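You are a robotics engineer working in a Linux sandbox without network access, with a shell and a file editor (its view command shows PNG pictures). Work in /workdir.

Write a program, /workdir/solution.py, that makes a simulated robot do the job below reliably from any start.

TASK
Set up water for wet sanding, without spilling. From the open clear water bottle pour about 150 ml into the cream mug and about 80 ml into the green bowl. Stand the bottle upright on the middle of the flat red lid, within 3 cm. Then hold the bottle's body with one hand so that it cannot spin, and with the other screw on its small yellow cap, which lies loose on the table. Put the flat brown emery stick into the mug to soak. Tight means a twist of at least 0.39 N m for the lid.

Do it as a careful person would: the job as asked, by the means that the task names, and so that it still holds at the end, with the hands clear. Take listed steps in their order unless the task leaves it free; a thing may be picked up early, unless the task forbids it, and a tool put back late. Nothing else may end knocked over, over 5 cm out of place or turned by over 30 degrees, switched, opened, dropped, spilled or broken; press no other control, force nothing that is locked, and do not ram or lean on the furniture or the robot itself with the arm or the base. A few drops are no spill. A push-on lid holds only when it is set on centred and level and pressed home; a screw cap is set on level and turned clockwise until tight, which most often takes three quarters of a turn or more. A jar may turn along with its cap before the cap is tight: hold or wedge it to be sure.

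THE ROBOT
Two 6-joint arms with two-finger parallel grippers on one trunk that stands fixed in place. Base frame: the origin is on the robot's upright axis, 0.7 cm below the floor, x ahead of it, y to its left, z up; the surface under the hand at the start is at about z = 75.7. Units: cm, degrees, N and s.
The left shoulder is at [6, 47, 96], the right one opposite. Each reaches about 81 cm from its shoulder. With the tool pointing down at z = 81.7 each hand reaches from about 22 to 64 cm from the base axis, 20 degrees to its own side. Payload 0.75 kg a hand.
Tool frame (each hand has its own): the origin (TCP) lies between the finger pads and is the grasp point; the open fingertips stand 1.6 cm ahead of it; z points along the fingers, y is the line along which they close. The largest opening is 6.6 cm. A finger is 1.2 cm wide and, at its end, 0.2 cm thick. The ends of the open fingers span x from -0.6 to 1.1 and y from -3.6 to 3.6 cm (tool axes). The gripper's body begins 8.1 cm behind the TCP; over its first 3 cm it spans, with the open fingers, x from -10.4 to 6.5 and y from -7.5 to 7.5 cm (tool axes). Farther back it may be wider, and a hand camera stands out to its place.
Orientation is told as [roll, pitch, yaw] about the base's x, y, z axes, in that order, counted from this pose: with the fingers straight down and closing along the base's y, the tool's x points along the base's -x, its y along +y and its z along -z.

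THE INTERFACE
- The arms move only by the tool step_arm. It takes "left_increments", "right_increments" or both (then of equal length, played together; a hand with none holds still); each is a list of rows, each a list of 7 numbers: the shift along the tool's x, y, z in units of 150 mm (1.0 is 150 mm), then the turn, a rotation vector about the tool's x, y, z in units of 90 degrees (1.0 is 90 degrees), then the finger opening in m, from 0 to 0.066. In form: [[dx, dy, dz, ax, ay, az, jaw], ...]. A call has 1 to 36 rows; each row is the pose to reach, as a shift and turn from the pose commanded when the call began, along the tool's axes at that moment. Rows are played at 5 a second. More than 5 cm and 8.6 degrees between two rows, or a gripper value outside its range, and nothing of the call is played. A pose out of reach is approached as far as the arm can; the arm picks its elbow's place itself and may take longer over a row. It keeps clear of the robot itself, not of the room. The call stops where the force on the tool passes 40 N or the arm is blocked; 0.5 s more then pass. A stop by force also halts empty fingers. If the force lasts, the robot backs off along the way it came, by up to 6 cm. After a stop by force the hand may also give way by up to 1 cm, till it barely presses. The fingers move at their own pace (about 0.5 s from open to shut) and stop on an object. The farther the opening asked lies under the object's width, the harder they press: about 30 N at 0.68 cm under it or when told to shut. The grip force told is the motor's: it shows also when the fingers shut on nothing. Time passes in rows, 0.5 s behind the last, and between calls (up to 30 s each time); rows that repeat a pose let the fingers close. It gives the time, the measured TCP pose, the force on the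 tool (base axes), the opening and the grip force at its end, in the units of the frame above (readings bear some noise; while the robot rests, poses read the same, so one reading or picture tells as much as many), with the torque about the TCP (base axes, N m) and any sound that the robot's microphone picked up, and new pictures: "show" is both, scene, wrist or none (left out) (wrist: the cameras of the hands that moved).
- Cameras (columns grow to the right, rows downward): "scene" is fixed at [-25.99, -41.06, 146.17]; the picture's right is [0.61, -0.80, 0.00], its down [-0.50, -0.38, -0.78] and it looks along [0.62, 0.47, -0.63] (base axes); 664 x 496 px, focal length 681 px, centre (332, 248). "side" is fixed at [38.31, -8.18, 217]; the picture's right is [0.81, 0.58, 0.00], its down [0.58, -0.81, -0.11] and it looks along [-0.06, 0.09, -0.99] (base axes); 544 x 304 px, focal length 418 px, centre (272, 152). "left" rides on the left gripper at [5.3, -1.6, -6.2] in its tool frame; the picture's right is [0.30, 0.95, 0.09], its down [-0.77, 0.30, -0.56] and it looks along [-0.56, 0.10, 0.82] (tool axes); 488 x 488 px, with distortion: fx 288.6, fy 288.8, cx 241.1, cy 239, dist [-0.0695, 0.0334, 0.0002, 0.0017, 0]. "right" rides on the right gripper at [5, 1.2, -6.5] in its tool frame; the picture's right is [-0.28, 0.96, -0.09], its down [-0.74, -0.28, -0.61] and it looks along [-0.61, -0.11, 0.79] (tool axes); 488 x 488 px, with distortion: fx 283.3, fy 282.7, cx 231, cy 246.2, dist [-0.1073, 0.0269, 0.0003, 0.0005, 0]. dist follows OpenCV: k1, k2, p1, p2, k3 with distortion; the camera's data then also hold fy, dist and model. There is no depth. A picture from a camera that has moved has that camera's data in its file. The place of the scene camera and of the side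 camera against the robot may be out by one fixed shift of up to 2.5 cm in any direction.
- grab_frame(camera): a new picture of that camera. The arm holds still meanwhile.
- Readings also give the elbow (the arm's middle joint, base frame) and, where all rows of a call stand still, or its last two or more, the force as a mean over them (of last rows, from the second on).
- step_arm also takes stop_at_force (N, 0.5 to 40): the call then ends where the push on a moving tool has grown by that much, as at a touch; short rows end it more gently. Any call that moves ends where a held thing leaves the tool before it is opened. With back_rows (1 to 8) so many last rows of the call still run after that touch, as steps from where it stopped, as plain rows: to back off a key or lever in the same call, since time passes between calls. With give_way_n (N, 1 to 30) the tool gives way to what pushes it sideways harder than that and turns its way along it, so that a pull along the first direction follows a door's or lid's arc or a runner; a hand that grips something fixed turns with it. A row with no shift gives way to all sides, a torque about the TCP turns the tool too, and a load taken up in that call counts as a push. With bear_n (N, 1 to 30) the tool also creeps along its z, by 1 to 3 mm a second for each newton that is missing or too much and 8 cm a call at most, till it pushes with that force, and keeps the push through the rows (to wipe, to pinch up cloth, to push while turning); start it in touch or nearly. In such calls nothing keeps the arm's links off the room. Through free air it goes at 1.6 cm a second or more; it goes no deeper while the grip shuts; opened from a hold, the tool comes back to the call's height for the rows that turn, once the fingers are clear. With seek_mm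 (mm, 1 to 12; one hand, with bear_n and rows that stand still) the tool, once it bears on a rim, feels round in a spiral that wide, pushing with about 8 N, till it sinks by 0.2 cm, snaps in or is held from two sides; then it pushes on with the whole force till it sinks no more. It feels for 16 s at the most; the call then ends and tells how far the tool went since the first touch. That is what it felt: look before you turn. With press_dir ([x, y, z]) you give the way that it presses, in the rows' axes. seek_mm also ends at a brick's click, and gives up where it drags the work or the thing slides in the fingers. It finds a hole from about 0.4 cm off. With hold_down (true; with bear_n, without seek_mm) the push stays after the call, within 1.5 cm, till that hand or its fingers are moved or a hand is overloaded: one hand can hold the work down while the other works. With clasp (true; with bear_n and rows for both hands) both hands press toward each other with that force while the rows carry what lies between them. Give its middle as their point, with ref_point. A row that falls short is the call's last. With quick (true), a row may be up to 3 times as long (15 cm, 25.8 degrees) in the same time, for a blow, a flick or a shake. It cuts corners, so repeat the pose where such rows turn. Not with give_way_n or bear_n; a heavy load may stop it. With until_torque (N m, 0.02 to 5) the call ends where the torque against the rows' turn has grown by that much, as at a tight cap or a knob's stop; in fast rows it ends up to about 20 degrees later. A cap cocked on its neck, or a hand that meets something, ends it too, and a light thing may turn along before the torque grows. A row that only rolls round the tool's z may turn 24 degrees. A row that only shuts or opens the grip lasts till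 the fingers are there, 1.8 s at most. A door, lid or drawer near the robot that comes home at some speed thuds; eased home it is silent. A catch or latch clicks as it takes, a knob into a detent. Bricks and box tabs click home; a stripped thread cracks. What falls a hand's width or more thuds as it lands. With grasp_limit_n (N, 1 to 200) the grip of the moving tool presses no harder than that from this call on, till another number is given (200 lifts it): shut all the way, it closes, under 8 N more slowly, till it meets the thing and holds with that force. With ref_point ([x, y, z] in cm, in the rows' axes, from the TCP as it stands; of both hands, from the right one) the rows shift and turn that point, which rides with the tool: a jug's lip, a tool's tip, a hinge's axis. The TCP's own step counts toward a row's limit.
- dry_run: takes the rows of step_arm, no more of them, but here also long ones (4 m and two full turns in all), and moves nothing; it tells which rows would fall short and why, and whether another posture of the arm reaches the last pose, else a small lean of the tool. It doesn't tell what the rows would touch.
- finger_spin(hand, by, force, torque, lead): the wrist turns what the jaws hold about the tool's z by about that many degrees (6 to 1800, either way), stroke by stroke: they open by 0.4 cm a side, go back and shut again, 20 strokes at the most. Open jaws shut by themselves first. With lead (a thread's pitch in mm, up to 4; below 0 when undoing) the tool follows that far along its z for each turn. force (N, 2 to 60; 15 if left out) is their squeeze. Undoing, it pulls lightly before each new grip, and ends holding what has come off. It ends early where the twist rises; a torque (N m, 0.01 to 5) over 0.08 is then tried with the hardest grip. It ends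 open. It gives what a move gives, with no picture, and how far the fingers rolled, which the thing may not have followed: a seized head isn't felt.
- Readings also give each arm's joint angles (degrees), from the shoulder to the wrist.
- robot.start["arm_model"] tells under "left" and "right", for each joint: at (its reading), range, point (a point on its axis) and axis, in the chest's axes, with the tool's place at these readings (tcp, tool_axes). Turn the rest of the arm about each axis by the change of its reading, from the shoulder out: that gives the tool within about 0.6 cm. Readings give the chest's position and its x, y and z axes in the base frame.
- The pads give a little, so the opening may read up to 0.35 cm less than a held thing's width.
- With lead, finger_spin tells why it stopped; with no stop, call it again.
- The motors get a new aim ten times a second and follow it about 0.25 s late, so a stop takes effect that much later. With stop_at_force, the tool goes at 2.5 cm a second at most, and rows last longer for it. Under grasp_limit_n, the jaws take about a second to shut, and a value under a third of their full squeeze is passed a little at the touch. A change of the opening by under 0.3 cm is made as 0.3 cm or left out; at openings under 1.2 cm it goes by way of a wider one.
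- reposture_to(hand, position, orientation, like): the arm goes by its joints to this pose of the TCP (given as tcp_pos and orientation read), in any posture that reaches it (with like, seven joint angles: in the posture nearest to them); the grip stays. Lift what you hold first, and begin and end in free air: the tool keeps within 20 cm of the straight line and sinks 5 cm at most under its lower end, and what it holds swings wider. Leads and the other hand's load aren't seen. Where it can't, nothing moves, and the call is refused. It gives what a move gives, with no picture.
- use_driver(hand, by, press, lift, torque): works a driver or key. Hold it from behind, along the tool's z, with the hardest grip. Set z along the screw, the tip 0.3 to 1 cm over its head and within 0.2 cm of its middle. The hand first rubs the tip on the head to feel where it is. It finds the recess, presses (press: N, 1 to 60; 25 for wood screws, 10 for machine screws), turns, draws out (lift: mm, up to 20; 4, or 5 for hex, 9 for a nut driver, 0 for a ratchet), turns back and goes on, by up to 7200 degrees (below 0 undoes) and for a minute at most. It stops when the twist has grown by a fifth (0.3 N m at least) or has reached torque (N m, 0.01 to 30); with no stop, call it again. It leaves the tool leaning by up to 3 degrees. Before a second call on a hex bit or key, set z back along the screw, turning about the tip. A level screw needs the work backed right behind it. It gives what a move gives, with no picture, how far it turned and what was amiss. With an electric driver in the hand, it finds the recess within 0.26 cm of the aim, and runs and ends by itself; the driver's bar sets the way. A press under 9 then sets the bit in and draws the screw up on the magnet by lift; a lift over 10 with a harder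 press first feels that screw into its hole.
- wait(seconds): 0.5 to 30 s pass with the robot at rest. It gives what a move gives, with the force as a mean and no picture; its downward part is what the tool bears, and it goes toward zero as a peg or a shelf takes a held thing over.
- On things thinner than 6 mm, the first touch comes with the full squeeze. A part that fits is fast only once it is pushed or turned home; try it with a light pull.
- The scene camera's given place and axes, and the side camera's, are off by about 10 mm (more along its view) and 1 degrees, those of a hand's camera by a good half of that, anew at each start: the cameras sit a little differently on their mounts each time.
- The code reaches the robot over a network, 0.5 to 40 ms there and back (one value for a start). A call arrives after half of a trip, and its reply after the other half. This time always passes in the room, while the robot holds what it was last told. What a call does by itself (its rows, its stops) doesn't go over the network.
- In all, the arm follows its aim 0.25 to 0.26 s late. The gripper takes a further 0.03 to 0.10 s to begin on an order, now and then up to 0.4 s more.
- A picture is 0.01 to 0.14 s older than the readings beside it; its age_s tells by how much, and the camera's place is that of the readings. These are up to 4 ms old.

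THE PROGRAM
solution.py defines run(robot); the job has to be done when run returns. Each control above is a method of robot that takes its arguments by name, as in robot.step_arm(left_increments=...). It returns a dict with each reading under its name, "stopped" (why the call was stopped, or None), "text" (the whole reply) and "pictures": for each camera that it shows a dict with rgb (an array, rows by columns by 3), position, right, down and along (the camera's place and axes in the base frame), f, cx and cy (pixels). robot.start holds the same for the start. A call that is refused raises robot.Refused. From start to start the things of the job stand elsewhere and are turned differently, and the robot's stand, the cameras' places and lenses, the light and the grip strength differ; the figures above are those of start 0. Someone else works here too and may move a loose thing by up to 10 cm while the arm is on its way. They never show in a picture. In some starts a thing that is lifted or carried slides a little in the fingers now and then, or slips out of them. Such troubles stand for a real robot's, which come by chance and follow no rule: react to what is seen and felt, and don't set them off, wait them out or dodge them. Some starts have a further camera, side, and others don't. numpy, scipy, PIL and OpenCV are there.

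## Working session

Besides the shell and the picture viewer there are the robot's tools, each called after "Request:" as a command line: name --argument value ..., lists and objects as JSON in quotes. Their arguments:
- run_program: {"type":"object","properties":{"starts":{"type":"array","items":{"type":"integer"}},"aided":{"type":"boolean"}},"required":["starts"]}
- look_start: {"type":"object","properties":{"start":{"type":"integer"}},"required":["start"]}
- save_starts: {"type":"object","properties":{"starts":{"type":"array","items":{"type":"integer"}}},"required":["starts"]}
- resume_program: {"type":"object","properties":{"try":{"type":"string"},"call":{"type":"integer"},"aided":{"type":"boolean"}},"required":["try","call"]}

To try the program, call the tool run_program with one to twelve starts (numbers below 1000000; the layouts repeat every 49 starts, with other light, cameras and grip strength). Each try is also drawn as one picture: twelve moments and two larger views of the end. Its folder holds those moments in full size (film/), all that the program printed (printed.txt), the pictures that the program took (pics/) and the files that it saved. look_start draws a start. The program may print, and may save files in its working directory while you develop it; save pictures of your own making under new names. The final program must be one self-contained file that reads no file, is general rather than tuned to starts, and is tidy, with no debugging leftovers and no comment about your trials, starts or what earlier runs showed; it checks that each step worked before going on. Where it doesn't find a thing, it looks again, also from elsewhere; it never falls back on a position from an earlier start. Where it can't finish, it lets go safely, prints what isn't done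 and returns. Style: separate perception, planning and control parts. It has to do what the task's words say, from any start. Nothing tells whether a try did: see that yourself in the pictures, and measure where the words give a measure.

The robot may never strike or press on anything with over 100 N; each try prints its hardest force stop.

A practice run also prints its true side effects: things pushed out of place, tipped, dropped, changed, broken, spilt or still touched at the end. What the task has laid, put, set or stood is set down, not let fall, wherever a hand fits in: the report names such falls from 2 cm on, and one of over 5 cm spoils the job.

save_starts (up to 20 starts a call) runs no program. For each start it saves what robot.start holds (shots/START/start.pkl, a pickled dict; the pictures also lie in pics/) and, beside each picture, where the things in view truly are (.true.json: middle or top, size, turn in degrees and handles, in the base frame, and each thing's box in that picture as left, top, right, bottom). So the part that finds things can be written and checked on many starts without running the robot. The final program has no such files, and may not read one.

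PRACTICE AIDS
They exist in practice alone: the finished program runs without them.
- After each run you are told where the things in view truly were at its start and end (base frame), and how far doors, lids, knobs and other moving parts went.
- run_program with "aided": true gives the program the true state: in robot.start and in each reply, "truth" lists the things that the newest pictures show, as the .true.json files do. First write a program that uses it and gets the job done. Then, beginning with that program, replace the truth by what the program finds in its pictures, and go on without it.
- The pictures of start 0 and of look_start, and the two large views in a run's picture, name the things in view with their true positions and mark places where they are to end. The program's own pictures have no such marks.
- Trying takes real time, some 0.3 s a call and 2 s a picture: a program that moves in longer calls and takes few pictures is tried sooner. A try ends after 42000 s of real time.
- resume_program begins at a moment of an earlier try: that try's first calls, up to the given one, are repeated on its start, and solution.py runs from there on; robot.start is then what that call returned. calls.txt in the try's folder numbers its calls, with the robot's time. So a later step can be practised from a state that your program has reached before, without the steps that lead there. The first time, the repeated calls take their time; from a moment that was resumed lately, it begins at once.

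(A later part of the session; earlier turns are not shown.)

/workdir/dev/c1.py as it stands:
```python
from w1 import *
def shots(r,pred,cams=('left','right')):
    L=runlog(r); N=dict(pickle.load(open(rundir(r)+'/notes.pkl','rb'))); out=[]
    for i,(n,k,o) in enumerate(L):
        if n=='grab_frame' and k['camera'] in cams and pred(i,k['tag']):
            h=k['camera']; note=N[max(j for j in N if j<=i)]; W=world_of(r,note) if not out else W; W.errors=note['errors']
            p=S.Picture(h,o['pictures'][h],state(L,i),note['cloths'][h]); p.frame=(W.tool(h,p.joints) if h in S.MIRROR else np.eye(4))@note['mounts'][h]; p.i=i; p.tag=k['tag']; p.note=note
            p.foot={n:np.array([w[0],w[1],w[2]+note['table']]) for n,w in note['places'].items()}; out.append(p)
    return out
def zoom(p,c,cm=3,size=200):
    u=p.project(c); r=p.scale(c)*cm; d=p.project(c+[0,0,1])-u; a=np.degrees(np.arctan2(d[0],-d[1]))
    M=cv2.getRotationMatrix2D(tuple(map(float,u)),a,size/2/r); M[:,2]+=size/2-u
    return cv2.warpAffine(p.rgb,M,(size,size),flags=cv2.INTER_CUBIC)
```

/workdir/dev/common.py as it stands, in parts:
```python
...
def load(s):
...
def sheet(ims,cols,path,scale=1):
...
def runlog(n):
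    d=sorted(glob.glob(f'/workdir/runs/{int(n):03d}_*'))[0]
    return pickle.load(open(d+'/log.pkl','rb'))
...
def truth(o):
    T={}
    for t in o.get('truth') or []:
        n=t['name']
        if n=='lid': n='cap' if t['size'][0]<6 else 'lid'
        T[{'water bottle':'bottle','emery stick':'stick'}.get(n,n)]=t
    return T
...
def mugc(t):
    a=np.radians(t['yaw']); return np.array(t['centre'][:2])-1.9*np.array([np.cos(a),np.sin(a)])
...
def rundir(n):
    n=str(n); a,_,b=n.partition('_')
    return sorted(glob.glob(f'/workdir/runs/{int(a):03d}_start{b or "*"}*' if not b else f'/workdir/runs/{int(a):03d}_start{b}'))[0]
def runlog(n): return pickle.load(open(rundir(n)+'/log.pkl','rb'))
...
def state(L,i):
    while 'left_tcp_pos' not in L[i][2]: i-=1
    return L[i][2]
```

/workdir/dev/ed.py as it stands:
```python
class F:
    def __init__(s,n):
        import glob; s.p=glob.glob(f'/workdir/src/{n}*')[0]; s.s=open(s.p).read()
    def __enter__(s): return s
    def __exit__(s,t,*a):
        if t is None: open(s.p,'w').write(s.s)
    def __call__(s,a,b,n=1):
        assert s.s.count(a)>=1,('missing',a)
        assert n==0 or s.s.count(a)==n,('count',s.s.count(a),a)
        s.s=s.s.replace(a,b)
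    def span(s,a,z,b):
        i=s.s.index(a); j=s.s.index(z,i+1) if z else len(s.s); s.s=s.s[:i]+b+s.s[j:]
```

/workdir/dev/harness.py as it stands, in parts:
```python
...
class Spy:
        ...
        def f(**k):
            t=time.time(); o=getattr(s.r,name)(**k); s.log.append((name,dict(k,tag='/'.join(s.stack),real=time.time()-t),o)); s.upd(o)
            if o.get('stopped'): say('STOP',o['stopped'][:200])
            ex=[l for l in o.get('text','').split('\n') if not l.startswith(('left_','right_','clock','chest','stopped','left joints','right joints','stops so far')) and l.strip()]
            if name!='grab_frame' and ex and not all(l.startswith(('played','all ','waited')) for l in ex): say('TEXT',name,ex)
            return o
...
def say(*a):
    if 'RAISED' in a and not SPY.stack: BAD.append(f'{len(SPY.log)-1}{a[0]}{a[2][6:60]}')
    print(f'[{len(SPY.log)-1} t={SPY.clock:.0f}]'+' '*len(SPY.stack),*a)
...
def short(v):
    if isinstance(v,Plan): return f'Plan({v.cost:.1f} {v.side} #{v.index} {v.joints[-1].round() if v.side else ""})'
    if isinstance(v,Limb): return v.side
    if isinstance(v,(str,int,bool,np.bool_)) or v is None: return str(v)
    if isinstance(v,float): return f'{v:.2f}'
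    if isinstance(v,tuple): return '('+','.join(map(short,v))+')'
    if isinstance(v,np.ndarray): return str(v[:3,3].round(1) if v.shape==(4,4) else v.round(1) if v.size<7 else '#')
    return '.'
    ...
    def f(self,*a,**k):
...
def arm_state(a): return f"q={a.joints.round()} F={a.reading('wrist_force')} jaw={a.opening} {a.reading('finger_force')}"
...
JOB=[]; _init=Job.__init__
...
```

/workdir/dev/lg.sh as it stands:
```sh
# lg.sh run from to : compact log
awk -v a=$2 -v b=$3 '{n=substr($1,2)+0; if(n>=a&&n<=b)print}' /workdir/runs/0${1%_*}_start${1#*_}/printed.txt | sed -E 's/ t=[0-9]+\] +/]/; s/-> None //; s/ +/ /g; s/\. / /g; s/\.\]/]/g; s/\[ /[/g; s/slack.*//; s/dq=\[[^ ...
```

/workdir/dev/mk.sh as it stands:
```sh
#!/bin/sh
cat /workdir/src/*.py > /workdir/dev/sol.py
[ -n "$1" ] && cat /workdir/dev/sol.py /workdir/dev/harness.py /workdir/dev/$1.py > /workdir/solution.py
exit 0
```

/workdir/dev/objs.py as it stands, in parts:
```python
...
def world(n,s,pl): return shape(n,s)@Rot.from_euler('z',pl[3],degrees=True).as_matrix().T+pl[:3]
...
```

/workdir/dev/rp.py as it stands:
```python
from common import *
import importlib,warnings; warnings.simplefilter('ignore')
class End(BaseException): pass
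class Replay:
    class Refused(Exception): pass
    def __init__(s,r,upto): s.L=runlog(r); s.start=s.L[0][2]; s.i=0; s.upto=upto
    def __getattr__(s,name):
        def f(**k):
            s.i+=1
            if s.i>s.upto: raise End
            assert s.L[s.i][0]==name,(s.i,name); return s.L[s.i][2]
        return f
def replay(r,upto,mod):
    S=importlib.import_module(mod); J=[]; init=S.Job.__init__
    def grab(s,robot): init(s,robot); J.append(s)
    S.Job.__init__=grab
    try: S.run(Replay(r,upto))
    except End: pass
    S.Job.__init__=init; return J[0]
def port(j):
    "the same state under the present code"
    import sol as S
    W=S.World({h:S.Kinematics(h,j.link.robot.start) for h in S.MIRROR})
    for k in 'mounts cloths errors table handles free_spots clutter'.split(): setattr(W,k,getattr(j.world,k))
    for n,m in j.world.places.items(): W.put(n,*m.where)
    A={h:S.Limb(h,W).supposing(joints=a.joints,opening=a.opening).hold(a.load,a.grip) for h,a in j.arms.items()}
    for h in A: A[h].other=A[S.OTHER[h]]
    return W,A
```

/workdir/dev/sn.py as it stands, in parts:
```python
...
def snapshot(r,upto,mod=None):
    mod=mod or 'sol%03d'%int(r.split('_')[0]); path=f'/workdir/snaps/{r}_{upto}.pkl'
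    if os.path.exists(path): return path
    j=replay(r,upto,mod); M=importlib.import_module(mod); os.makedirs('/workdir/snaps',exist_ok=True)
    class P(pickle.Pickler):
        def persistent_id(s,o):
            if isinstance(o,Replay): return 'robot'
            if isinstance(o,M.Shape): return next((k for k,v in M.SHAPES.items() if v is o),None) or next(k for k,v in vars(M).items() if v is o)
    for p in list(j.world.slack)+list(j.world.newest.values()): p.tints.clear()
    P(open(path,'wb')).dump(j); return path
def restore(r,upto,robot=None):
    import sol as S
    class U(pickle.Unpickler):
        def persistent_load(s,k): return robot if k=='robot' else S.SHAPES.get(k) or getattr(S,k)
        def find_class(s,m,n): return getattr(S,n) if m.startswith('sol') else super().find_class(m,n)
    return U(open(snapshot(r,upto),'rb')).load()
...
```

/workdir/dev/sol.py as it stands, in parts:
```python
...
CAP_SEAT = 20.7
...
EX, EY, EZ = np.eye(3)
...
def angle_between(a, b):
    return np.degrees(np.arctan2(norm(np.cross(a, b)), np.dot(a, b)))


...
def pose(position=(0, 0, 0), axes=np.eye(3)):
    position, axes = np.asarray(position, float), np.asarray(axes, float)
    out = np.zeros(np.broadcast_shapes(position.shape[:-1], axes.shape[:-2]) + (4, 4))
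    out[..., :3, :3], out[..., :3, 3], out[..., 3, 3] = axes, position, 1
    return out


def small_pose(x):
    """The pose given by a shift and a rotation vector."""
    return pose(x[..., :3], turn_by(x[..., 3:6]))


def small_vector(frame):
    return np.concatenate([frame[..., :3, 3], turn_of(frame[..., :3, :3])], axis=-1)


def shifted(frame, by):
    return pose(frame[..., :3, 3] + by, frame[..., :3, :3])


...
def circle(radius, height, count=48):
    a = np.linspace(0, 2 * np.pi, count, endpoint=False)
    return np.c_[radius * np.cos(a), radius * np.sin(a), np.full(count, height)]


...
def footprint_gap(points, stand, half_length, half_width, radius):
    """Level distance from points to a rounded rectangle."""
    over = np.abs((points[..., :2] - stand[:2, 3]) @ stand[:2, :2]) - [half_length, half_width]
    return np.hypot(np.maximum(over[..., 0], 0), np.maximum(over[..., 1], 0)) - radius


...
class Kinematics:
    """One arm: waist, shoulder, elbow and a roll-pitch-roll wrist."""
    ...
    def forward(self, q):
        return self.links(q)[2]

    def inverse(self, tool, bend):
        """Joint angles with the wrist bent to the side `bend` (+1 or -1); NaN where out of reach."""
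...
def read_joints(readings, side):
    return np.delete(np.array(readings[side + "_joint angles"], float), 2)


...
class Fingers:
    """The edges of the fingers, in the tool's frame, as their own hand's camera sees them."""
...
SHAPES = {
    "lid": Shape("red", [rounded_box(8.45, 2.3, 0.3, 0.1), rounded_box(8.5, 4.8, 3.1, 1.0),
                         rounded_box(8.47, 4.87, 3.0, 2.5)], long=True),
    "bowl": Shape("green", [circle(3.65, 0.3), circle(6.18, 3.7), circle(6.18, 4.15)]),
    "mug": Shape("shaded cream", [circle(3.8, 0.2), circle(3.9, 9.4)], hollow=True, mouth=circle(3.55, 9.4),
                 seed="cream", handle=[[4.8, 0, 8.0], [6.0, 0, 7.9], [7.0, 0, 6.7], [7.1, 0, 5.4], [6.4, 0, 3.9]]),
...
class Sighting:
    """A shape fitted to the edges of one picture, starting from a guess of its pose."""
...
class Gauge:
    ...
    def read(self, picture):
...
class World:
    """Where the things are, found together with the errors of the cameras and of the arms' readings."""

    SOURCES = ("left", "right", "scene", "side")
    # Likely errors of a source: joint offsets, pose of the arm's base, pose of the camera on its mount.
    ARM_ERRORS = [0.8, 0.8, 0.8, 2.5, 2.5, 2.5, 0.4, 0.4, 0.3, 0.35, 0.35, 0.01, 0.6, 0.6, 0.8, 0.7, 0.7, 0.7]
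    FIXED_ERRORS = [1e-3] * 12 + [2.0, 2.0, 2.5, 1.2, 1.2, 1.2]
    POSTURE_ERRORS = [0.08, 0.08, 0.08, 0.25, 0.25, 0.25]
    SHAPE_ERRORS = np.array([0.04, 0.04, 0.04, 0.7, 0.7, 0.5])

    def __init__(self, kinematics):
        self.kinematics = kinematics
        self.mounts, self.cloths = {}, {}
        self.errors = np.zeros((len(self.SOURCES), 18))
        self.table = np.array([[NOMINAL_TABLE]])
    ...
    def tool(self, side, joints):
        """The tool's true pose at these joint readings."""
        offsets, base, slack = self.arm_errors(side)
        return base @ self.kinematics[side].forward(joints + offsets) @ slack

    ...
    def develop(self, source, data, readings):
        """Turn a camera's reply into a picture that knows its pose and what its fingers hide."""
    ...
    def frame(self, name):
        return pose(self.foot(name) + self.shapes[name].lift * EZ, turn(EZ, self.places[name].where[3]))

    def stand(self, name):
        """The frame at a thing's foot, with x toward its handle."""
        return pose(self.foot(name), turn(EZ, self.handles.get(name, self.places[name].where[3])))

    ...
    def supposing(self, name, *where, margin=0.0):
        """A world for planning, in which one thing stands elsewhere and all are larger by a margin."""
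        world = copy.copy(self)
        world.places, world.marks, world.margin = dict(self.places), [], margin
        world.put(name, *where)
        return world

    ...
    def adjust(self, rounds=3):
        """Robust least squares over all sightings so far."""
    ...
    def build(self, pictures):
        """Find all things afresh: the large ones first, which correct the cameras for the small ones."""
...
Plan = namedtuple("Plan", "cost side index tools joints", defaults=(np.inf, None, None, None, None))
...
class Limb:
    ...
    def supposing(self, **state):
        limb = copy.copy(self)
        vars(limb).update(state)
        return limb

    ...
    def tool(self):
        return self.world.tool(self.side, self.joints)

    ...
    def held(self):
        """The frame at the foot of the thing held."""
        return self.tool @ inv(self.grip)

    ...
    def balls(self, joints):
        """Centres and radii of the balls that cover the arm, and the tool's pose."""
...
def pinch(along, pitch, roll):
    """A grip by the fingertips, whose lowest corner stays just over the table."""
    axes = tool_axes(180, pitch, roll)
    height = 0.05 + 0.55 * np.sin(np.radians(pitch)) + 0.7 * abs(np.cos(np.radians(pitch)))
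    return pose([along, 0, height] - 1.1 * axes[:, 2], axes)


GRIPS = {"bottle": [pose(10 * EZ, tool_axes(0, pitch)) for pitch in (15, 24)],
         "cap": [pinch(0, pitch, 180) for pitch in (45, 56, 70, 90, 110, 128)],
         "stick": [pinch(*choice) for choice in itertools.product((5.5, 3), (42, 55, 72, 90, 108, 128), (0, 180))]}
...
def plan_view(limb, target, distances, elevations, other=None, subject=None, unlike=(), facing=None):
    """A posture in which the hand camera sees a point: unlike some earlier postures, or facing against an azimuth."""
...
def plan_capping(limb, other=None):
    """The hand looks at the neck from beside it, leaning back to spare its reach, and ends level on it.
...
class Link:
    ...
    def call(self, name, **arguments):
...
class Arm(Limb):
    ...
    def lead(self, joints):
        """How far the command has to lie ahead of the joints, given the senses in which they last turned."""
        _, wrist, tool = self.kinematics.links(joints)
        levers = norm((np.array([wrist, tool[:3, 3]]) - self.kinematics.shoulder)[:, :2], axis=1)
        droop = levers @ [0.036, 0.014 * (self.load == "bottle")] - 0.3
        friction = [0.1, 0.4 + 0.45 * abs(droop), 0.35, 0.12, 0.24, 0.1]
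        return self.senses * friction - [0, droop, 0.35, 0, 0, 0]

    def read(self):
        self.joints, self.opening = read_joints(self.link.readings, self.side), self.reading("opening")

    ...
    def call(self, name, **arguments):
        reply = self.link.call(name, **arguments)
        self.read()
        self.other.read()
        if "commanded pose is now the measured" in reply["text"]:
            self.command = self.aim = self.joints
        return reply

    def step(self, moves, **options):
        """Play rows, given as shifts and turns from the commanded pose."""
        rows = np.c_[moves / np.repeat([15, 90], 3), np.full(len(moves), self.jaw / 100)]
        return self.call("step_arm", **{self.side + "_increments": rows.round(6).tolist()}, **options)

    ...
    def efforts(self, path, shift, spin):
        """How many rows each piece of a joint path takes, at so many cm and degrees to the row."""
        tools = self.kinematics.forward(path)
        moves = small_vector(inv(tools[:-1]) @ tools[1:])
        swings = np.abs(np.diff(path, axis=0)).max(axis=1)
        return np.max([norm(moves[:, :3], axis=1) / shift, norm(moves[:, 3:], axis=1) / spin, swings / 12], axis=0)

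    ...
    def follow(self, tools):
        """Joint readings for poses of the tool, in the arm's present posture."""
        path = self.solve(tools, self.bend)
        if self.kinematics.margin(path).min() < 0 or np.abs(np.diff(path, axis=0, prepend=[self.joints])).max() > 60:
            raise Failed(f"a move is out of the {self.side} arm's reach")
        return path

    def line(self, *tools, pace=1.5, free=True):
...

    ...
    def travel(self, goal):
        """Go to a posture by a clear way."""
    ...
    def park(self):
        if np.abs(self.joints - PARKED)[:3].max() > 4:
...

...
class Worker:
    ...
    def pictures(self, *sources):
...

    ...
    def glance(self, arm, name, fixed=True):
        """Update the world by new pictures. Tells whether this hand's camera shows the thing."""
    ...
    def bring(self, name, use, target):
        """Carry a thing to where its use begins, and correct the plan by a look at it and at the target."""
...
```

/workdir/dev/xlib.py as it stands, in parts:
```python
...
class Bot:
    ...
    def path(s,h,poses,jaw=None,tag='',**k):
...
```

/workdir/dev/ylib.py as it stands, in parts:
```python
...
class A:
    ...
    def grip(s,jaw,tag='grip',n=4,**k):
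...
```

```bash
cd /workdir/dev; python3 - <<'EOF'
from ed import F
with F('30') as f:
    f('''                sighting = Sighting(picture, Fingers(picture.jaw), holder, 36)
                if sighting.fit > 0.6:
                    self.fingers.append(sighting)
                    holder = sighting.frame
''','''                holder = picture.frame @ self.find_fingers(picture, holder).in_camera
''')
    f('''    def foot(self, name):''','''    def find_fingers(self, picture, tool):
        """The clearest sighting so far of a hand's fingers, which tells how its camera sits."""
        guesses = shifted(tool, np.outer(np.linspace(-2.1, 2.1, 7), picture.frame[:3, 2]))
        found = [Sighting(picture, Fingers(picture.jaw), guess, 36) for guess in guesses]
        self.fingers[picture.source] = max([self.fingers.get(picture.source, found[0]), *found], key=lambda s: s.fit)
        return self.fingers[picture.source]

    def foot(self, name):''')
    f('self.marks, self.places, self.fingers = [], {}, []','self.marks, self.places, self.fingers = [], {}, {}')
    f('for s in mark.sightings] + self.fingers','for s in mark.sightings] + list(self.fingers.values())')
with F('20') as f:
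    f('np.array([0.5, 0.5, 0.5, 0.7, 0.7, 0.7])','np.array([1.0, 1.0, 1.5, 0.7, 0.7, 0.7])')
EOF
sh mk.sh; cat > g2.py <<'EOF'
from common import *
import sys,importlib,warnings; warnings.simplefilter('ignore')
def survey(S,L):
    st=L[0][2]; W=S.World({h:S.Kinematics(h,st) for h in S.MIRROR})
    P=[W.develop(c,d,st) for c,d in st['pictures'].items()]; W.build(P)
    for i,(n,k,o) in enumerate(L):
        if n=='grab_frame' and k['tag'].startswith('survey'): P.append(W.develop(k['camera'],o['pictures'][k['camera']],state(L,i)))
    W.build(P); return W,P
def errs(W,tr):
    E={}
    for n in W.places:
        if n in tr:
            c=mugc(tr[n]) if n=='mug' else tr[n]['centre'][:2]; E[n]=np.r_[W.foot(n)[:2]-c,W.table_height-tr['bottle']['foot_top_z'][0]]
    return E
def one(a):
    r,mod,ex=a; S=importlib.import_module(mod); exec(ex,vars(S)); L=pickle.load(open(r+'/log.pkl','rb')); tr=load(int(r.split('start')[1]))[1]
    W,P=survey(S,L); E=errs(W,tr); return [E.get(n,np.full(3,np.nan)) for n in S.SHAPES]
R=[r for r in sorted(glob.glob('/workdir/runs/0[12][7890]_*')) if '010_' not in r]
def test(mod,ex=''):
    from multiprocessing import Pool
    with Pool(2) as p: E=np.array(p.map(one,[(r,mod,ex) for r in R]))
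    print(mod,ex,'rms',np.sqrt(np.nanmean(E**2,(0,1))),'bottle',np.sqrt(np.nanmean(E[:,4]**2,0)),'max',np.nanmax(abs(E),(0,1)),'missing',np.isnan(E[...,0]).sum()); return E
EOF
export OMP_NUM_THREADS=1; time python3 - <<'EOF'
from g2 import *
test('sol020'); test('sol')
EOF
```

```text
sol020  rms [0.32 0.33 0.16] bottle [0.29 0.34 0.16] max [1.   0.97 0.67] missing 1
sol  rms [0.29 0.29 0.08] bottle [0.27 0.3  0.08] max [0.66 0.69 0.23] missing 1
real	4m7.756s
user	7m1.324s
sys	0m8.133s
```

```bash
cd /workdir/dev; export OMP_NUM_THREADS=1; time python3 - <<'EOF'
from g2 import *
test('sol','World.ARM_ERRORS[12:]=[.4,.4,.8,.4,.4,.4]')
test('sol','World.ARM_ERRORS[12:]=[.4,.4,.8,.4,.4,.4]; World.ARM_ERRORS[6:11]=[.25,.25,.2,.2,.2]')
test('sol','World.ARM_ERRORS[12:]=[.4,.4,.8,.4,.4,.4]; World.FIXED_ERRORS[12:]=[1.3,1.3,1.8,.7,.7,.7]')
EOF
```

```text
sol World.ARM_ERRORS[12:]=[.4,.4,.8,.4,.4,.4] rms [0.29 0.29 0.08] bottle [0.27 0.3  0.08] max [0.67 0.69 0.23] missing 1
sol World.ARM_ERRORS[12:]=[.4,.4,.8,.4,.4,.4]; World.ARM_ERRORS[6:11]=[.25,.25,.2,.2,.2] rms [0.3 0.3 0.1] bottle [0.28 0.32 0.1 ] max [0.68 0.68 0.26] missing 1
sol World.ARM_ERRORS[12:]=[.4,.4,.8,.4,.4,.4]; World.FIXED_ERRORS[12:]=[1.3,1.3,1.8,.7,.7,.7] rms [0.27 0.27 0.09] bottle [0.25 0.27 0.09] max [0.68 0.74 0.2 ] missing 1
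real	7m0.340s
user	11m56.615s
sys	0m13.022s
```

```bash
cd /workdir/dev; python3 - <<'EOF'
from common import *
N=pickle.load(open(rundir('20_152')+'/notes.pkl','rb')); last=None
for i,n in N:
    b=n['places']['bowl'][:2]
    if last is None or np.abs(b-last).max()>.25: print(i,b)
    last=b
EOF
grep -nE "^\[[0-9]+ t=[0-9]+\]  ?[a-z]" ../runs/020_start152/printed.txt | cut -c1-110 | head -30
```

```text
28 [ 56.97 -19.84]
170 [ 57.18 -16.83]
1:[0 t=0]  survey()
2:[1 t=5]  r travel([ 10.  -35.  115.    0.   40.   40.1]) -> None dq=[ 0.8  0.6 -0.2 -1.3  0.3  1.2] q=[ 11. 
3:[2 t=7]  l travel([65.9 10.8 76.3  4.  85.4 42.2]) -> None dq=[-0.   0.3  0.   0.  -0.   0.1] q=[66. 11. 76.
4:[4 t=12]  l travel([ 29.9  16.7  79.4  41.9  61.3 142.2]) -> None dq=[ 0.   0.3 -0.5 -0.3  0.4 -0.1] q=[ 30.
5:[6 t=18]  l travel([ 83.4  22.8  68.9 153.  -59.4 -16.8]) -> None dq=[-0.1  0.3 -0.3  0.2 -0.2  0.2] q=[ 83.
6:[9 t=27]  l travel([ 64.1  19.9  67.9 -15.1  70.3 -88.8]) -> None dq=[ 0.1  0.3 -0.7  0.1  0.3 -0.1] q=[ 64.
7:[11 t=30]  l travel([107.6   2.5  80.4 -27.2  96.3  26.9]) -> None dq=[-0.2 -0.   0.3  0.2 -0.3 -0.3] q=[107
8:[13 t=36]  l travel([ 10.  -35.  115.  -27.   40.   26.6]) -> None dq=[-0.3 -0.1 -0.1  0.8  0.2 -0.6] q=[ 10
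9:[14 t=39]  r travel([56.8  2.5 88.3  0.6 72.6 24.8]) -> None dq=[-0.1 -0.1  0.4 -0.  -0.4 -0.1] q=[57.  2. 8
10:[16 t=46]  r travel([ 20.5   8.   89.7  27.6  73.3 149.1]) -> None dq=[ 0.1 -0.5 -0.2 -0.3  0.  -0.1] q=[ 2
11:[19 t=55]  r travel([ 91.8  -1.   84.5 -36.5 104.4 -38.4]) -> None dq=[-0.3  0.  -0.2  0.5  0.  -0.4] q=[ 9
12:[21 t=62]  r travel([-12.9  -8.6 100.4  40.6  99.3  39.1]) -> None dq=[ 0.1 -0.1 -0.1 -0.2 -0.3 -0.2] q=[-1
13:[24 t=72]  r travel([142.4 -30.3 138.4 -49.6 110.5 -65.3]) -> None dq=[-0.3 -0.1 -0.5  0.1 -0.3 -0.3] q=[14
14:[26 t=79]  r travel([ 10.  -35.  115.  -49.5  40.  -65.6]) -> None dq=[-0.1  0.3 -0.4 -0.3  0.7  0.4] q=[ 1
15:[28 t=79]  survey() -> None lid [ 38.7 -10.2  75.3] le8ri9sc9si10; bowl [ 57.  -19.8  75.3] le8ri8sc8si8; m
16:[28 t=79]  make_room()
17:[28 t=79]  pour(mug)
40:[48 t=123]  r travel([  53.6   38.8   66.4 -150.   -21.8  -82.7]) -> None dq=[ 0.1 -0.1  0.1 -0.2  0.2  0.3
41:[49 t=124]  l line([53.  35.6 87.5]) -> None err=[-0.   -0.18 -0.08] [ 0.3 -0.1 -0.3] q=[ 12.  24. 132.   1
45:[148 t=178]  pour(mug) -> None POURED 154 cpu 8.1
46:[148 t=178]  pour(bowl)
86:[184 t=258]  l travel([ 44.5  43.5  63.3  50.   22.1 106.2]) -> None dq=[ 0.2  0.  -0.5 -1.6  0.2  1.8] q=[
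87:[185 t=259]  r line([ 66.3 -24.9  88.3]) -> None err=[-0.02  0.07 -0.35] [-0.1  0.  -0.1] q=[ 10.  44.  83.
91:[248 t=296]  pour(bowl) -> None POURED 80 cpu 8.2
92:[248 t=296]  stand_bottle()
113:[267 t=328]  set_cap()
137:[288 t=363]  r travel([  10.   -35.   115.  -154.3  -40.   -42.2]) -> None dq=[ 0.3  0.1 -0.1 -0.3 -0.1  0
138:[289 t=364]  l line([ 38.3  -9.8 102.2]) -> None err=[ 0.04  0.11 -0.21] [-0.2  0.   0.3] q=[ 56.  32.  62
139:[290 t=366]  l line([ 38.3  -9.8 101.9]) -> None err=[ 0.07 -0.03  0.08] [0.1 0.2 0. ] q=[ 56.  34.  57.  
140:[291 t=368]  l line([ 38.3  -9.8 101.2]) -> None err=[ 0.04 -0.08  0.15] [-0.1  0.1  0.1] q=[ 56.  34.  58
```

View /workdir/runs/020_start152/film.png

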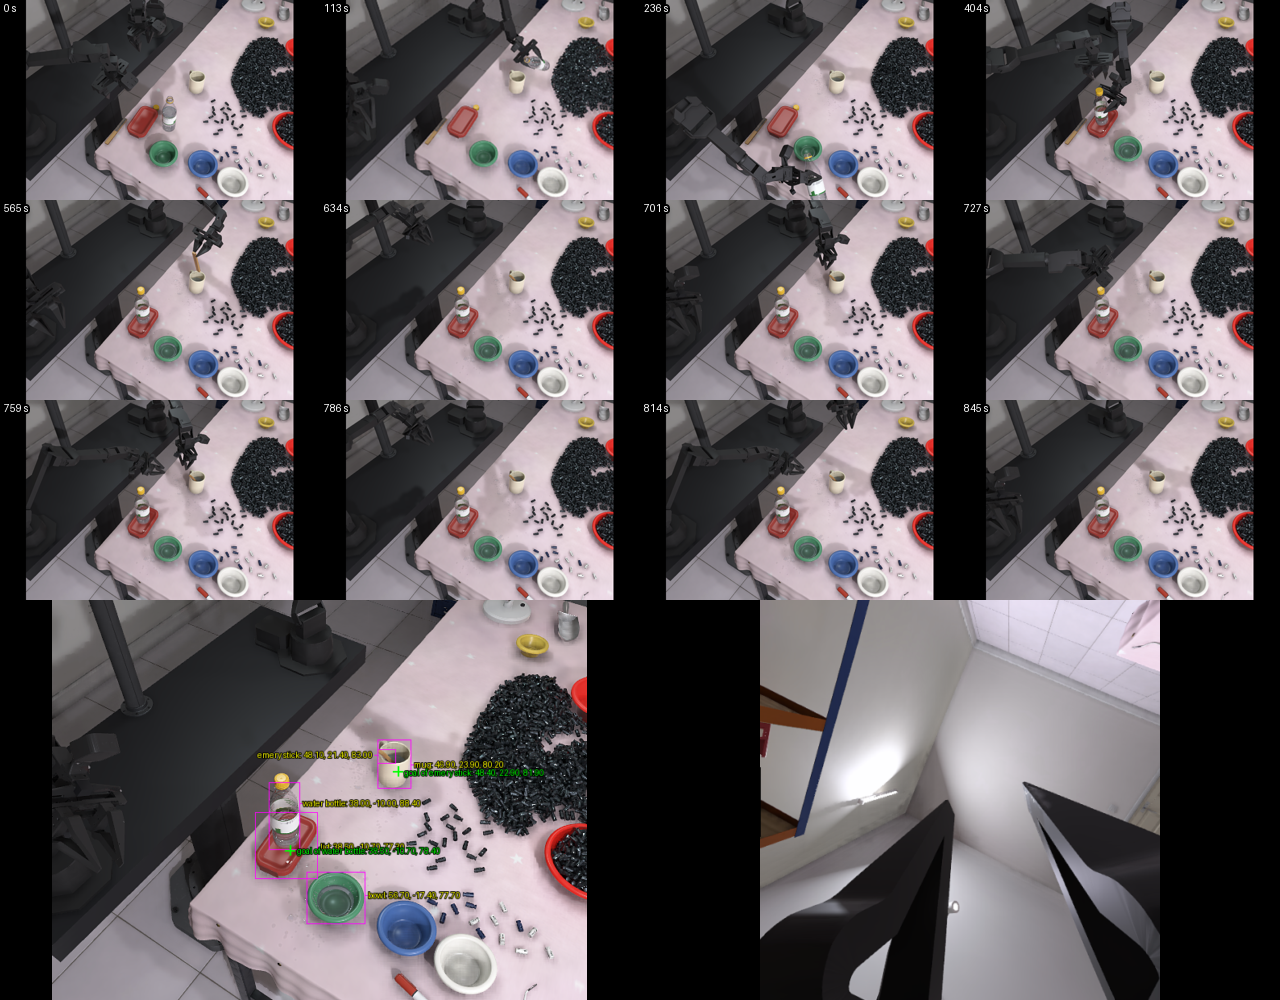

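```bash
cd /workdir/dev; sh lg.sh 20_152 148 176 'take\(|bring|let_go' | cut -c1-150; tail -c 600 ../runs/020_start152/printed.txt | tr -s ' '; grep -v "step_arm\|grab_frame" ../runs/020_start152/calls.txt | head; python3 - <<'EOF'
from c1 import *
P=shots('20_152',lambda i,t:149<=i<=171,('right','left','side'))
print([(p.i,p.source) for p in P])
sheet([lab(p.rgb if p.source!='side' else cv2.resize(p.rgb[80:304,200:424],(488,488)),f'{p.i} {p.source}') for p in P[:6]],3,'/tmp/a.png',0.8)
EOF
```

```text
[148]pour(mug) POURED 154 cpu 8.1
[148]pour(bowl)
[148]set_down(left, (4.1 left #141))
[149]r travel([10 -35 115 -150.2 -21.6 -82.4])  q=[10 -35 115 -149 -22 -83] F=[9.4, 4.1, 6.6] jaw=6.6 0.0 
[150]l travel([49.6 40.1 85.6 49.6 -26.4 -35.2])  q=[50 40 86 48 -26 -34] F=[-11.2, 13.7, 3.2] jaw=5.42 17.4 
[151]l line([52.9 -0.1 86.4]) err=[-0.04 -0.03 0.12] [0.3 -0.2 -0.1] q=[50 47 85 42 -31 -27] F=[-9.6, 12.8, 6.2] jaw=5.42 18.1 
[152]l line([52.9 -0.1 84.4]) err=[0.32 -0.2 1.17] [-0.3 -1.4 0.3] q=[50 50 84 41 -34 -26] F=[-9.7, 10.3, 9.5] jaw=5.42 18.0 
[153]l set_jaw(6.60) q=[50 50 84 41 -34 -25] F=[-7.2, 7.4, 4.9] jaw=6.6 0.0 
[154]l line([53 -0.3 92.7]) err=[0.06 0.03 -0.45] [0.1 -0 0.5] q=[50 41 85 50 -28 -35] F=[9.6, -10.7, -9.4] jaw=6.6 0.1 
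[155]l line([47.8 2.7 92.5]) err=[0.03 -0.07 -0.05] [-0.1 0.2 0 ] q=[53 33 101 45 -35 -28] F=[12.1, -12.9, -8.5] jaw=6.6 0.0 
[155]pick_up(bottle, (3.8 right #0))
[156]l travel([10 -35 115 45.1 -35.1 -28 ])  q=[10 -36 115 44 -34 -27] F=[9.1, -4.1, 6.8] jaw=6.6 0.1 
[156]reach(right, bottle, (3.8 right #0), 6.60)
[157]r travel([36.6 32.5 101.3 -47.5 -33.8 29.8])  q=[37 32 101 -48 -34 30] F=[-10.7, -8.9, 4.6] jaw=6.6 0.1 
[160]glance(right, bottle) -> True bottle [52.8 -0.3 75.3] ri9sc7; 
[161]r line([52.8 -0.3 92.3]) err=[0.04 0.05 -0.05] [0.1 -0 -0.2] q=[40 40 87 -50 -27 35] F=[-9.4, -9.9, 4.2] jaw=6.6 0.1 
[162]glance(right, bottle) -> True bottle [52.8 -0.1 75.3] ri7; 
[163]r line([52.8 -0.1 92.3]) err=[0 -0.09 -0.11] [-0.1 0 0.1] q=[40 40 87 -50 -27 36] F=[-12.5, -11.0, 3.6] jaw=6.6 0.0 
[164]r line([52.8 -0.1 85.3]) err=[0.05 0.06 0.08] [-0 -0.1 -0.2] q=[40 49 86 -41 -32 26] F=[-10.7, -11.4, 6.3] jaw=6.6 0.0 
[164]reach(right, bottle, (3.8 right #0), 6.60) -> True 
[165]r set_jaw(0, 5) q=[40 49 86 -41 -32 25] F=[-6.8, -7.5, 5.4] jaw=5.5 17.8 
[165]grasp(right, bottle) grip [0.08 0 10.07] 
[166]r line([53 -0.1 92.4]) err=[-0.21 0.08 0.58] [0.1 -0.3 0.4] q=[40 39 87 -50 -26 36] F=[10.5, 9.6, -12.4] jaw=5.45 18.8 
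[167]r travel([6.7 45.4 81 -87.8 -35.7 -0.6])  q=[7 46 81 -87 -36 -1] F=[-18.1, -1.8, 3.2] jaw=5.47 18.4 
[170]glance(right, bowl) -> False bottle [52.8 -0.1 75.3] ; 
[170]find(bowl)
[171]l travel([39.3 43.2 69.1 75.4 23.5 105.4])  q=[39 43 69 75 23 106] F=[-9.4, 7.1, 4.4] jaw=6.6 0.1 
[174]find(bowl) bottle [52.9 -0.1 75.3] ; 
[175]l travel([10 -35 115 74.9 23.3 105.6])  q=[10 -35 115 75 23 106] F=[10.7, -3.9, 6.6] jaw=6.6 0.0 
[176]r travel([10.3 43.7 82.6 -85.1 -36.6 -1.4])  q=[10 43 83 -85 -36 -1] F=[20.5, 3.3, -10.8] jaw=5.47 18.5 
 ["436 soak_stick()('the stick is not to be seen')", "467 soak_stick()('the stick is not to be seen')", "498 soak_stick()('the stick is not to be seen')", "529 soak_stick()('the stick is not to be seen')", "560 soak_stick()('the stick is not to be seen')"] [154, 80]
145 178.2 s wait
245 295.9 s wait
[(158, 'right'), (160, 'side'), (162, 'right'), (168, 'right'), (170, 'side')]
```

View /tmp/a.png

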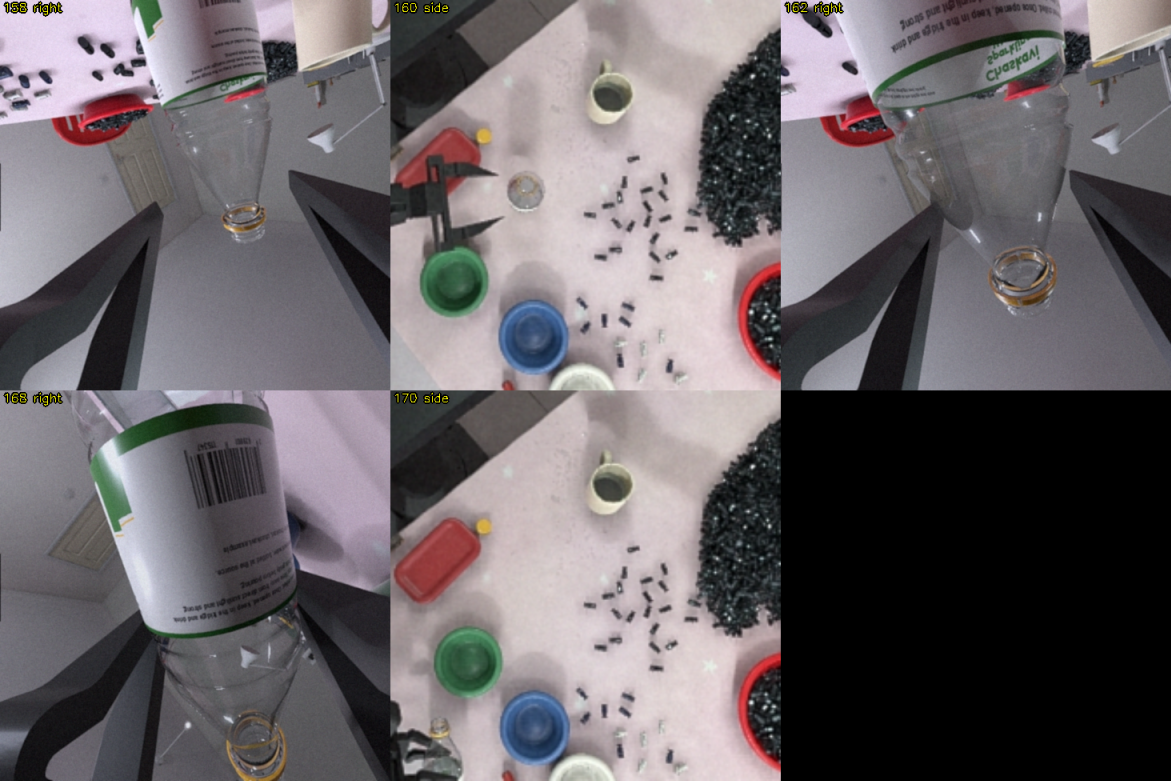

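```bash
cd /workdir/dev; export OMP_NUM_THREADS=1; python3 - <<'EOF'
from sn import *
import sol as S
j=restore('20_152',166); a=j.arms['right']; W=j.world; L=runlog('20_152')
rows=np.array(L[167][1]['right_increments'])[:,:6]*np.repeat([15,90],3)
T0=a.kinematics.forward(a.joints); T=T0@S.small_pose(rows); q=a.kinematics.inverse(T,-1)
c,r,t=a.balls(q); st=W.stand('bowl')
lv=S.footprint_gap(c,st,0,0,6.2); ov=c[...,2]-st[2,3]-4.3
g=np.hypot(np.maximum(lv,0),np.maximum(ov,0))-r
print(g.min(1).round(1)); print((t@np.linalg.inv(a.grip))[::3,:3,3])
for i in (161,163,164,165,166):
    c,r,t=a.balls(S.read_joints(L[i][2],'right')); lv=S.footprint_gap(c,st,0,0,6.2); ov=c[...,2]-st[2,3]-4.3; g=np.hypot(np.maximum(lv,0),np.maximum(ov,0))-r; print(i,g.min(),g.argmin())
print([l for i in range(160,171) for l in L[i][2].get('text','').split('\n') if 'sound' in l or 'thud' in l])
EOF
ls ../runs/020_start152/film; sh lg.sh 20_152 385 412 'take\(|bring|let_go' | cut -c1-150
```

```text
[10.7 10.2  9.4  8.2  7.1  6.1  5.3  1.5  0.7  0.1 -0.2 -0.1  0.8  2.1  3.6  3.7  3.7  4.5  5.2  5.3  5.3]
[[ 53.22  -0.52  83.28]
 [ 55.96  -4.67  84.36]
 [ 58.09 -10.13  84.79]
 [ 63.16 -16.49  80.46]
 [ 67.63 -22.76  79.54]
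 [ 71.34 -29.04  79.17]
 [ 73.98 -34.48  79.19]]
161 10.241956375560232 15
163 10.260781429070864 15
164 6.398153902362246 9
165 6.327979632742787 9
166 10.938552070898593 15
[]
00_0s.png
01_113s.png
02_236s.png
03_404s.png
04_565s.png
05_634s.png
06_701s.png
07_727s.png
08_759s.png
09_786s.png
10_814s.png
11_845s.png
[385]l travel([58.3 36.7 75.8 -14.8 70 96.1])  q=[58 37 76 -15 70 96] F=[-10.1, 18.6, -0.1] jaw=3.48 0.1 
[388]glance(left, stick) -> True bottle [38.5 -9.5 77.6] sc8si10; 
[389]l line([38.2 7.6 80 ]) err=[-0.03 -0.22 0.2 ] [-0.6 -0.2 -0.2] q=[56 42 78 -16 62 97] F=[2.9, -5.3, 5.9] jaw=3.48 0.1 
[390]glance(left, stick) -> True bottle [38.4 -9.5 77.6] sc8si10; 
[391]l line([38.3 7.8 80 ]) err=[-0.04 -0.01 -0.17] [0.2 0.2 0.2] q=[56 42 78 -16 62 97] F=[-2.8, 2.6, 3.3] jaw=3.48 0.0 
[392]l line([39.1 8.3 77.1]) err=[0 0.04 0.13] [0.1 0.1 -0.1] q=[55 45 78 -17 59 97] F=[1.3, -2.5, 4.9] jaw=3.48 0.1 
[392]reach(left, stick, (5.9 left #4), 3.60) -> True 
[393]l set_jaw(0, 5) q=[55 45 78 -17 59 97] F=[-1.4, -1.3, 6.3] jaw=1.7 17.0 
[393]grasp(left, stick) grip [5.82 0 1.97] 
[394]l line([39.1 8.3 84.2]) err=[0.06 0.13 -0.25] [0.4 0 0.4] q=[55 38 76 -15 67 94] F=[-1.2, 2.6, -8.6] jaw=1.7 17.2 
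[395]l travel([13 23.2 79.9 57.7 80.5 81.1])  q=[13 23 80 57 81 81] F=[1.9, -0.1, 5.5] jaw=1.7 17.8 
[398]glance(left, mug) -> False bottle [38.5 -9.5 77.6] sc8si10; 
[398]find(mug)
[399]r travel([67.3 40.2 67.8 134.9 -27.4 72.6])  q=[67 40 68 134 -27 73] F=[2.3, 5.3, 5.8] jaw=3.6 0.1 
[402]find(mug) bottle [38.5 -9.5 77.6] ; 
[403]r travel([10 -35 115 134.3 -27.3 73.2])  q=[11 -34 114 133 -28 74] F=[9.9, 2.0, 7.7] jaw=3.6 0.0 
[404]l line([48.1 20.2 101.9]) err=[0.01 -0.04 0.02] [-0.2 -0.3 -0.1] q=[13 23 80 58 80 81] F=[3.4, -1.0, 4.9] jaw=1.7 17.2 
[405]l line([48.1 20.5 95.9], [48.3 21.6 90.4]) err=[-0 -0.05 0.14] [-0.1 0 -0.2] q=[11 32 89 61 72 65] F=[5.2, -1.4, 5.5] jaw=1.7 17.5 
[406]l set_jaw(3.60, 5) q=[11 32 89 62 72 65] F=[4.1, -0.4, 5.3] jaw=3.6 0.1 
[407]l line([48.9 24.7 92.9]) err=[-0.13 -0.09 -0.1 ] [0.1 0.5 0.1] q=[7 29 89 59 76 67] F=[-1.6, -1.5, -8.7] jaw=3.6 0.0 
[408]l travel([-7.2 12.6 135.4 111.2 62.2 79.2])  q=[-7 13 135 112 62 79] F=[3.4, -2.0, 5.6] jaw=3.6 0.0 
[410]l travel([56.1 33.3 73.3 -34.1 94 65.2])  q=[56 33 74 -34 94 65] F=[-10.6, 17.3, -3.0] jaw=3.6 0.1 
[411]find(stick)
[412]l travel([37.1 22.9 78.6 3.2 73.8 93.8])  q=[37 23 79 3 74 94] F=[16.8, -14.8, 2.6] jaw=3.6 0.1 
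```

```bash
cd /workdir/dev; export OMP_NUM_THREADS=1; python3 - <<'EOF'
from ed import F
with F('30') as f:
    f('0.01, 0.6, 0.6, 0.8, 0.7, 0.7, 0.7]','0.01, 0.5, 0.5, 0.9, 0.5, 0.5, 0.5]')
    f('[2.0, 2.0, 2.5, 1.2, 1.2, 1.2]','[1.6, 1.6, 2.0, 0.8, 0.8, 0.8]')
s=open('sn.py').read()
s=s.replace('''    for p in list(j.world.slack)''','''    W=j.world
    if isinstance(W.fingers,list):
        import sol as S
        P_=[s.picture for s in W.fingers]+[p for p in W.slack if p.source in M.MIRROR and p.jaw>6.5][:14]; W.fingers={}; old=S.Sighting,S.Fingers; M.Fingers.spread=S.Fingers.spread; S.Sighting,S.Fingers=M.Sighting,M.Fingers
        for p in dict.fromkeys(P_):
            h=p.hidden; p.hidden=0*h; S.World.find_fingers(W,p,p.frame@np.linalg.inv(W.mounts[p.source])); p.hidden=h
        S.Sighting,S.Fingers=old; M.Fingers.spread=np.array([.5,.5,.5,.7,.7,.7])
        d=W.fingers; W.fingers=list(d.values()); W.adjust(6); W.fingers=d; print({k:round(s.fit,2) for k,s in d.items()})
    for p in list(j.world.slack)''')
open('sn.py','w').write(s)
open('harness.py','a').write('''def resume(robot,name):
    class U(pickle.Unpickler):
        def persistent_load(s,k): return robot if k=='robot' else SHAPES.get(k) or globals()[k]
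        def find_class(s,m,n): return globals()[n] if m.startswith('sol') else super().find_class(m,n)
    j=U(open(f'/workdir/snaps/{name}.pkl','rb')).load(); JOB.append(j); return j
''')
EOF
sh mk.sh; for r in 153 144 115 110 158; do grep -m1 "set_cap()" ../runs/020_start$r/printed.txt; done
cat > /tmp/s.py <<'EOF'
import sys; sys.path.insert(0,'/workdir/dev')
from sn import *
from multiprocessing import Pool
def f(a): r,u=a.split(':'); p=snapshot(r,int(u)); L=runlog(r); return p,os.path.getsize(p)>>20,L[int(u)][0],state(L,int(u))['clock']
with Pool(2,maxtasksperchild=1) as p: print(*p.map(f,sys.argv[1:],1),sep='\n')
EOF
cp /tmp/s.py mksnap.py; time python3 mksnap.py 20_143:63 20_152:166 20_153:214
```

```text
[214 t=253]  set_cap()
[282 t=370]  set_cap()
[241 t=279]  set_cap()
[338 t=313]  set_cap()
[236 t=296]  set_cap()
{'right': np.float64(0.98), 'left': np.float64(0.84)}
{'right': np.float64(0.99), 'left': np.float64(0.89)}
('/workdir/snaps/20_143_63.pkl', 22, 'step_arm', 147.0)
('/workdir/snaps/20_152_166.pkl', 29, 'step_arm', 231.2)
('/workdir/snaps/20_153_214.pkl', 34, 'grab_frame', 253.4)
real	0m22.111s
user	0m35.915s
sys	0m0.754s
```

```bash
cd /workdir/dev; export OMP_NUM_THREADS=1; python3 mksnap.py 20_144:282 20_115:241 20_158:236; cat > f7.py <<'EOF'

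def e1(j):
    a=j.arms['right']; t0=a.tool
    for per_row in (0.25,0.5,0.8,1.0,0.35):
        goal=a.follow(shifted(t0,4*EZ)[None])[0]; a.senses=np.sign(goal-a.joints); c=goal+a.lead(goal)
        n=int(a.efforts(np.array([a.command,c]),per_row,8)[0])+1; part=np.linspace(a.command,c,n+1)[1:37]
        o=a.step(small_vector(inv(a.kinematics.forward(a.command))@a.kinematics.forward(part)))
        if not o['stopped']: a.command=part[-1]; a.aim=a.joints
        say('lift',per_row,n,o['stopped'] and o['stopped'][:60],a.tool[:3,3]-t0[:3,3],arm_state(a))
        with suppress(Failed): a.line(shifted(t0,-.3*EZ),pace=.4,free=False)
    for k in (1,2):
        part=a.command+np.outer(np.linspace(0,-5,16)[1:],np.eye(6)[k])
        o=a.step(small_vector(inv(a.kinematics.forward(a.command))@a.kinematics.forward(part)))
        if not o['stopped']: a.command=part[-1]; a.aim=a.joints
        say('joint',k,o['stopped'] and o['stopped'][:60],a.tool[:3,3]-t0[:3,3],arm_state(a))
def e2(j):
    a=j.arms['right']; L=pickle.load(open('/workdir/runs/020_start152/log.pkl','rb'))
    j.pictures('scene'); say(SPY.truth['bowl'])
    a.call('step_arm',right_increments=L[167][1]['right_increments']); j.pictures('scene'); say(SPY.truth['bowl'])
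def rel(j,arm):
    m=inv(j.world.stand('bottle')@pose(CAP_SEAT*EZ))@arm.held; return m[:3,3]
def look(j,arm,tag,watch=True):
    SPY.stack.append(tag); shown=j.glance(arm,'bottle',False); T=SPY.truth; c,b=T['cap'],T['bottle']
    if watch: j.pictures(arm.other.side)
    SPY.stack.pop(); r=rel(j,arm)
    say('REL',tag,shown,r,'tilt %.1f'%angle_between(arm.held[:3,2],EZ),'true',np.subtract(c['centre'],b['centre'])-[0,0,10.7],c['tilt'],b['tilt']); return r
def e3(j,pitch):
    W=j.world; keep=GRIPS['cap']; GRIPS['cap']=keep
    want=pinch(0,pitch,180)
    use=lambda l: plan_capping(l) if abs(l.grip[2,0]-want[2,0])<.12 else Plan()
    arm,plan=j.bring('cap',use,'bottle'); arm.other.park()
    view=plan_view(arm.other,W.foot('bottle')+CAP_SEAT*EZ,(17,21,26,34,45),(2,8,15),arm.supposing(joints=plan.joints),None)
    say('view',short(view))
    if view.side: arm.other.travel(view.joints[0])
    arm.line(plan.tools[1]); seat=plan.tools[2]
    def hover(s): arm.line(shifted(s,1.7*EZ),pace=.5); arm.line(shifted(s,1.0*EZ),pace=.3)
    def dab(s):
        arm.line(shifted(s,-0.4*EZ),pace=0.2,free=False); r=look(j,arm,'dab'); arm.line(shifted(arm.tool,EZ),pace=.3); return r
    for k,offset in enumerate([0*EX]*3+[*circle(.15,0,4),*circle(.3,0,4),0*EX]):
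        hover(shifted(seat,offset)); r=look(j,arm,'hover',k<4)
        dab(shifted(seat,offset))
        if k<3: seat=shifted(seat,-r*[1,1,0]*(1 if k==0 else .6))
    hover(seat); arm.line(shifted(seat,-0.4*EZ),pace=0.2,free=False); look(j,arm,'dab')
def main(robot):
    c=round(robot.start.get('clock') or 0); say('clock',c,list(robot.start))
    name,f,*a=open('/workdir/dev/exp.txt').read().split()
    globals()[f](resume(robot,name),*map(eval,a))
EOF
sh mk.sh f7; echo 20_143_63 e1 > exp.txt
```

```text
{'right': np.float64(0.95), 'left': np.float64(0.88)}
{'right': np.float64(0.93), 'left': np.float64(0.96)}
{'right': np.float64(0.98), 'left': np.float64(0.96)}
('/workdir/snaps/20_144_282.pkl', 43, 'grab_frame', 369.5)
('/workdir/snaps/20_115_241.pkl', 37, 'grab_frame', 278.9)
('/workdir/snaps/20_158_236.pkl', 41, 'grab_frame', 295.5)
```

Request:
resume_program --try "020_start143" --call 63

```text
start 143: the program ran to its end; ended at 150 s after 1 calls; force stops 0; side effects: water bottle is still touched; picture: runs/023_start143/film.png
truly, at the start (base frame, cm): water bottle middle [40.3, 13.9, 84.8], turned 126.0 degrees; mug middle [25.9, 19.5, 78.9], turned 22.0 degrees; bowl middle [49.4, -14.5, 76.4], turned 18.0 degrees; lid middle [27.8, -4.6, 76.0], turned 96.0 degrees; emery stick middle [31.6, -16.4, 74.7], turned -165.0 degrees; lid middle [27.2, 7.2, 74.8], turned 132.0 degrees; springless cord lock middle [47.2, 27.7, 74.7], turned 70.0 degrees; cord lock button middle [47.5, 28.8, 74.7], slid to -0.0 (shut 0.0, open 0.4); cord lock button middle [49.3, 24.4, 74.7], slid to -0.0 (shut 0.0, open 0.4); blocked cord lock middle [50.2, 23.6, 74.7], turned -132.0 degrees; cord lock button middle [51.0, 21.8, 74.7], slid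 to -0.0 (shut 0.0, open 0.4); cord lock middle [52.0, 21.3, 74.7], turned -117.0 degrees; blocked cord lock middle [51.7, 18.3, 74.7], turned 156.0 degrees; cord lock button middle [52.1, 19.3, 74.7], slid to -0.0 (shut 0.0, open 0.4); cord lock button middle [53.3, 25.7, 74.7], slid to -0.0 (shut 0.0, open 0.4); cord lock button middle [50.7, 14.0, 74.7], slid to -0.0 (shut 0.0, open 0.4)
truly, at the end (base frame, cm): water bottle middle [40.5, 14.4, 84.9], turned 126.0 degrees; mug middle [25.9, 19.5, 78.9], turned 22.0 degrees; bowl middle [49.4, -14.5, 76.4], turned 18.0 degrees; lid middle [27.8, -4.6, 76.0], turned 96.0 degrees; emery stick middle [31.6, -16.4, 74.7], turned -165.0 degrees; cord lock button middle [50.7, 14.0, 74.7], slid to -0.0 (shut 0.0, open 0.4); cord lock middle [51.5, 14.9, 74.7], turned 46.0 degrees; blocked cord lock middle [51.7, 18.3, 74.7], turned 156.0 degrees; cord lock button middle [52.1, 19.3, 74.7], slid to -0.0 (shut 0.0, open 0.4); cord lock button middle [51.0, 21.8, 74.7], slid to -0.0 (shut 0.0, open 0.4); cord lock button middle [49.3, 24.4, 74.7], slid to -0.0 (shut 0.0, open 0.4); blocked cord lock middle [50.2, 23.6, 74.7], turned -132.0 degrees; cord lock middle [52.0, 21.3, 74.7], turned -117.0 degrees; lid middle [42.2, 0.6, 74.8], turned 92.0 degrees; cord lock button middle [54.5, 17.8, 74.7], slid to -0.0 (shut 0.0, open 0.4); springless cord lock middle [47.2, 27.7, 74.7], turned 70.0 degrees
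truly, parts that move: cord lock button slides from 0 (shut) to 4 (open) mm: -0 at the start, -0 to -0 on the way, -0 at the end
                                                                                                                                                                                                                                                                                                                                                                                                                                                                                                                                                                                                                                                                                                                                                                                                                                                                                                                                                                                                                                                                                                                                                                                                                                                                                                                                                                                                                                                                                                                                                                                                                                                                                                                                                                                                                                                                                                                                                                                                                                                                                                                                                                                                                                                                                                                                                              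                                                                                                                                                                                                                            [] [0, 0]
```

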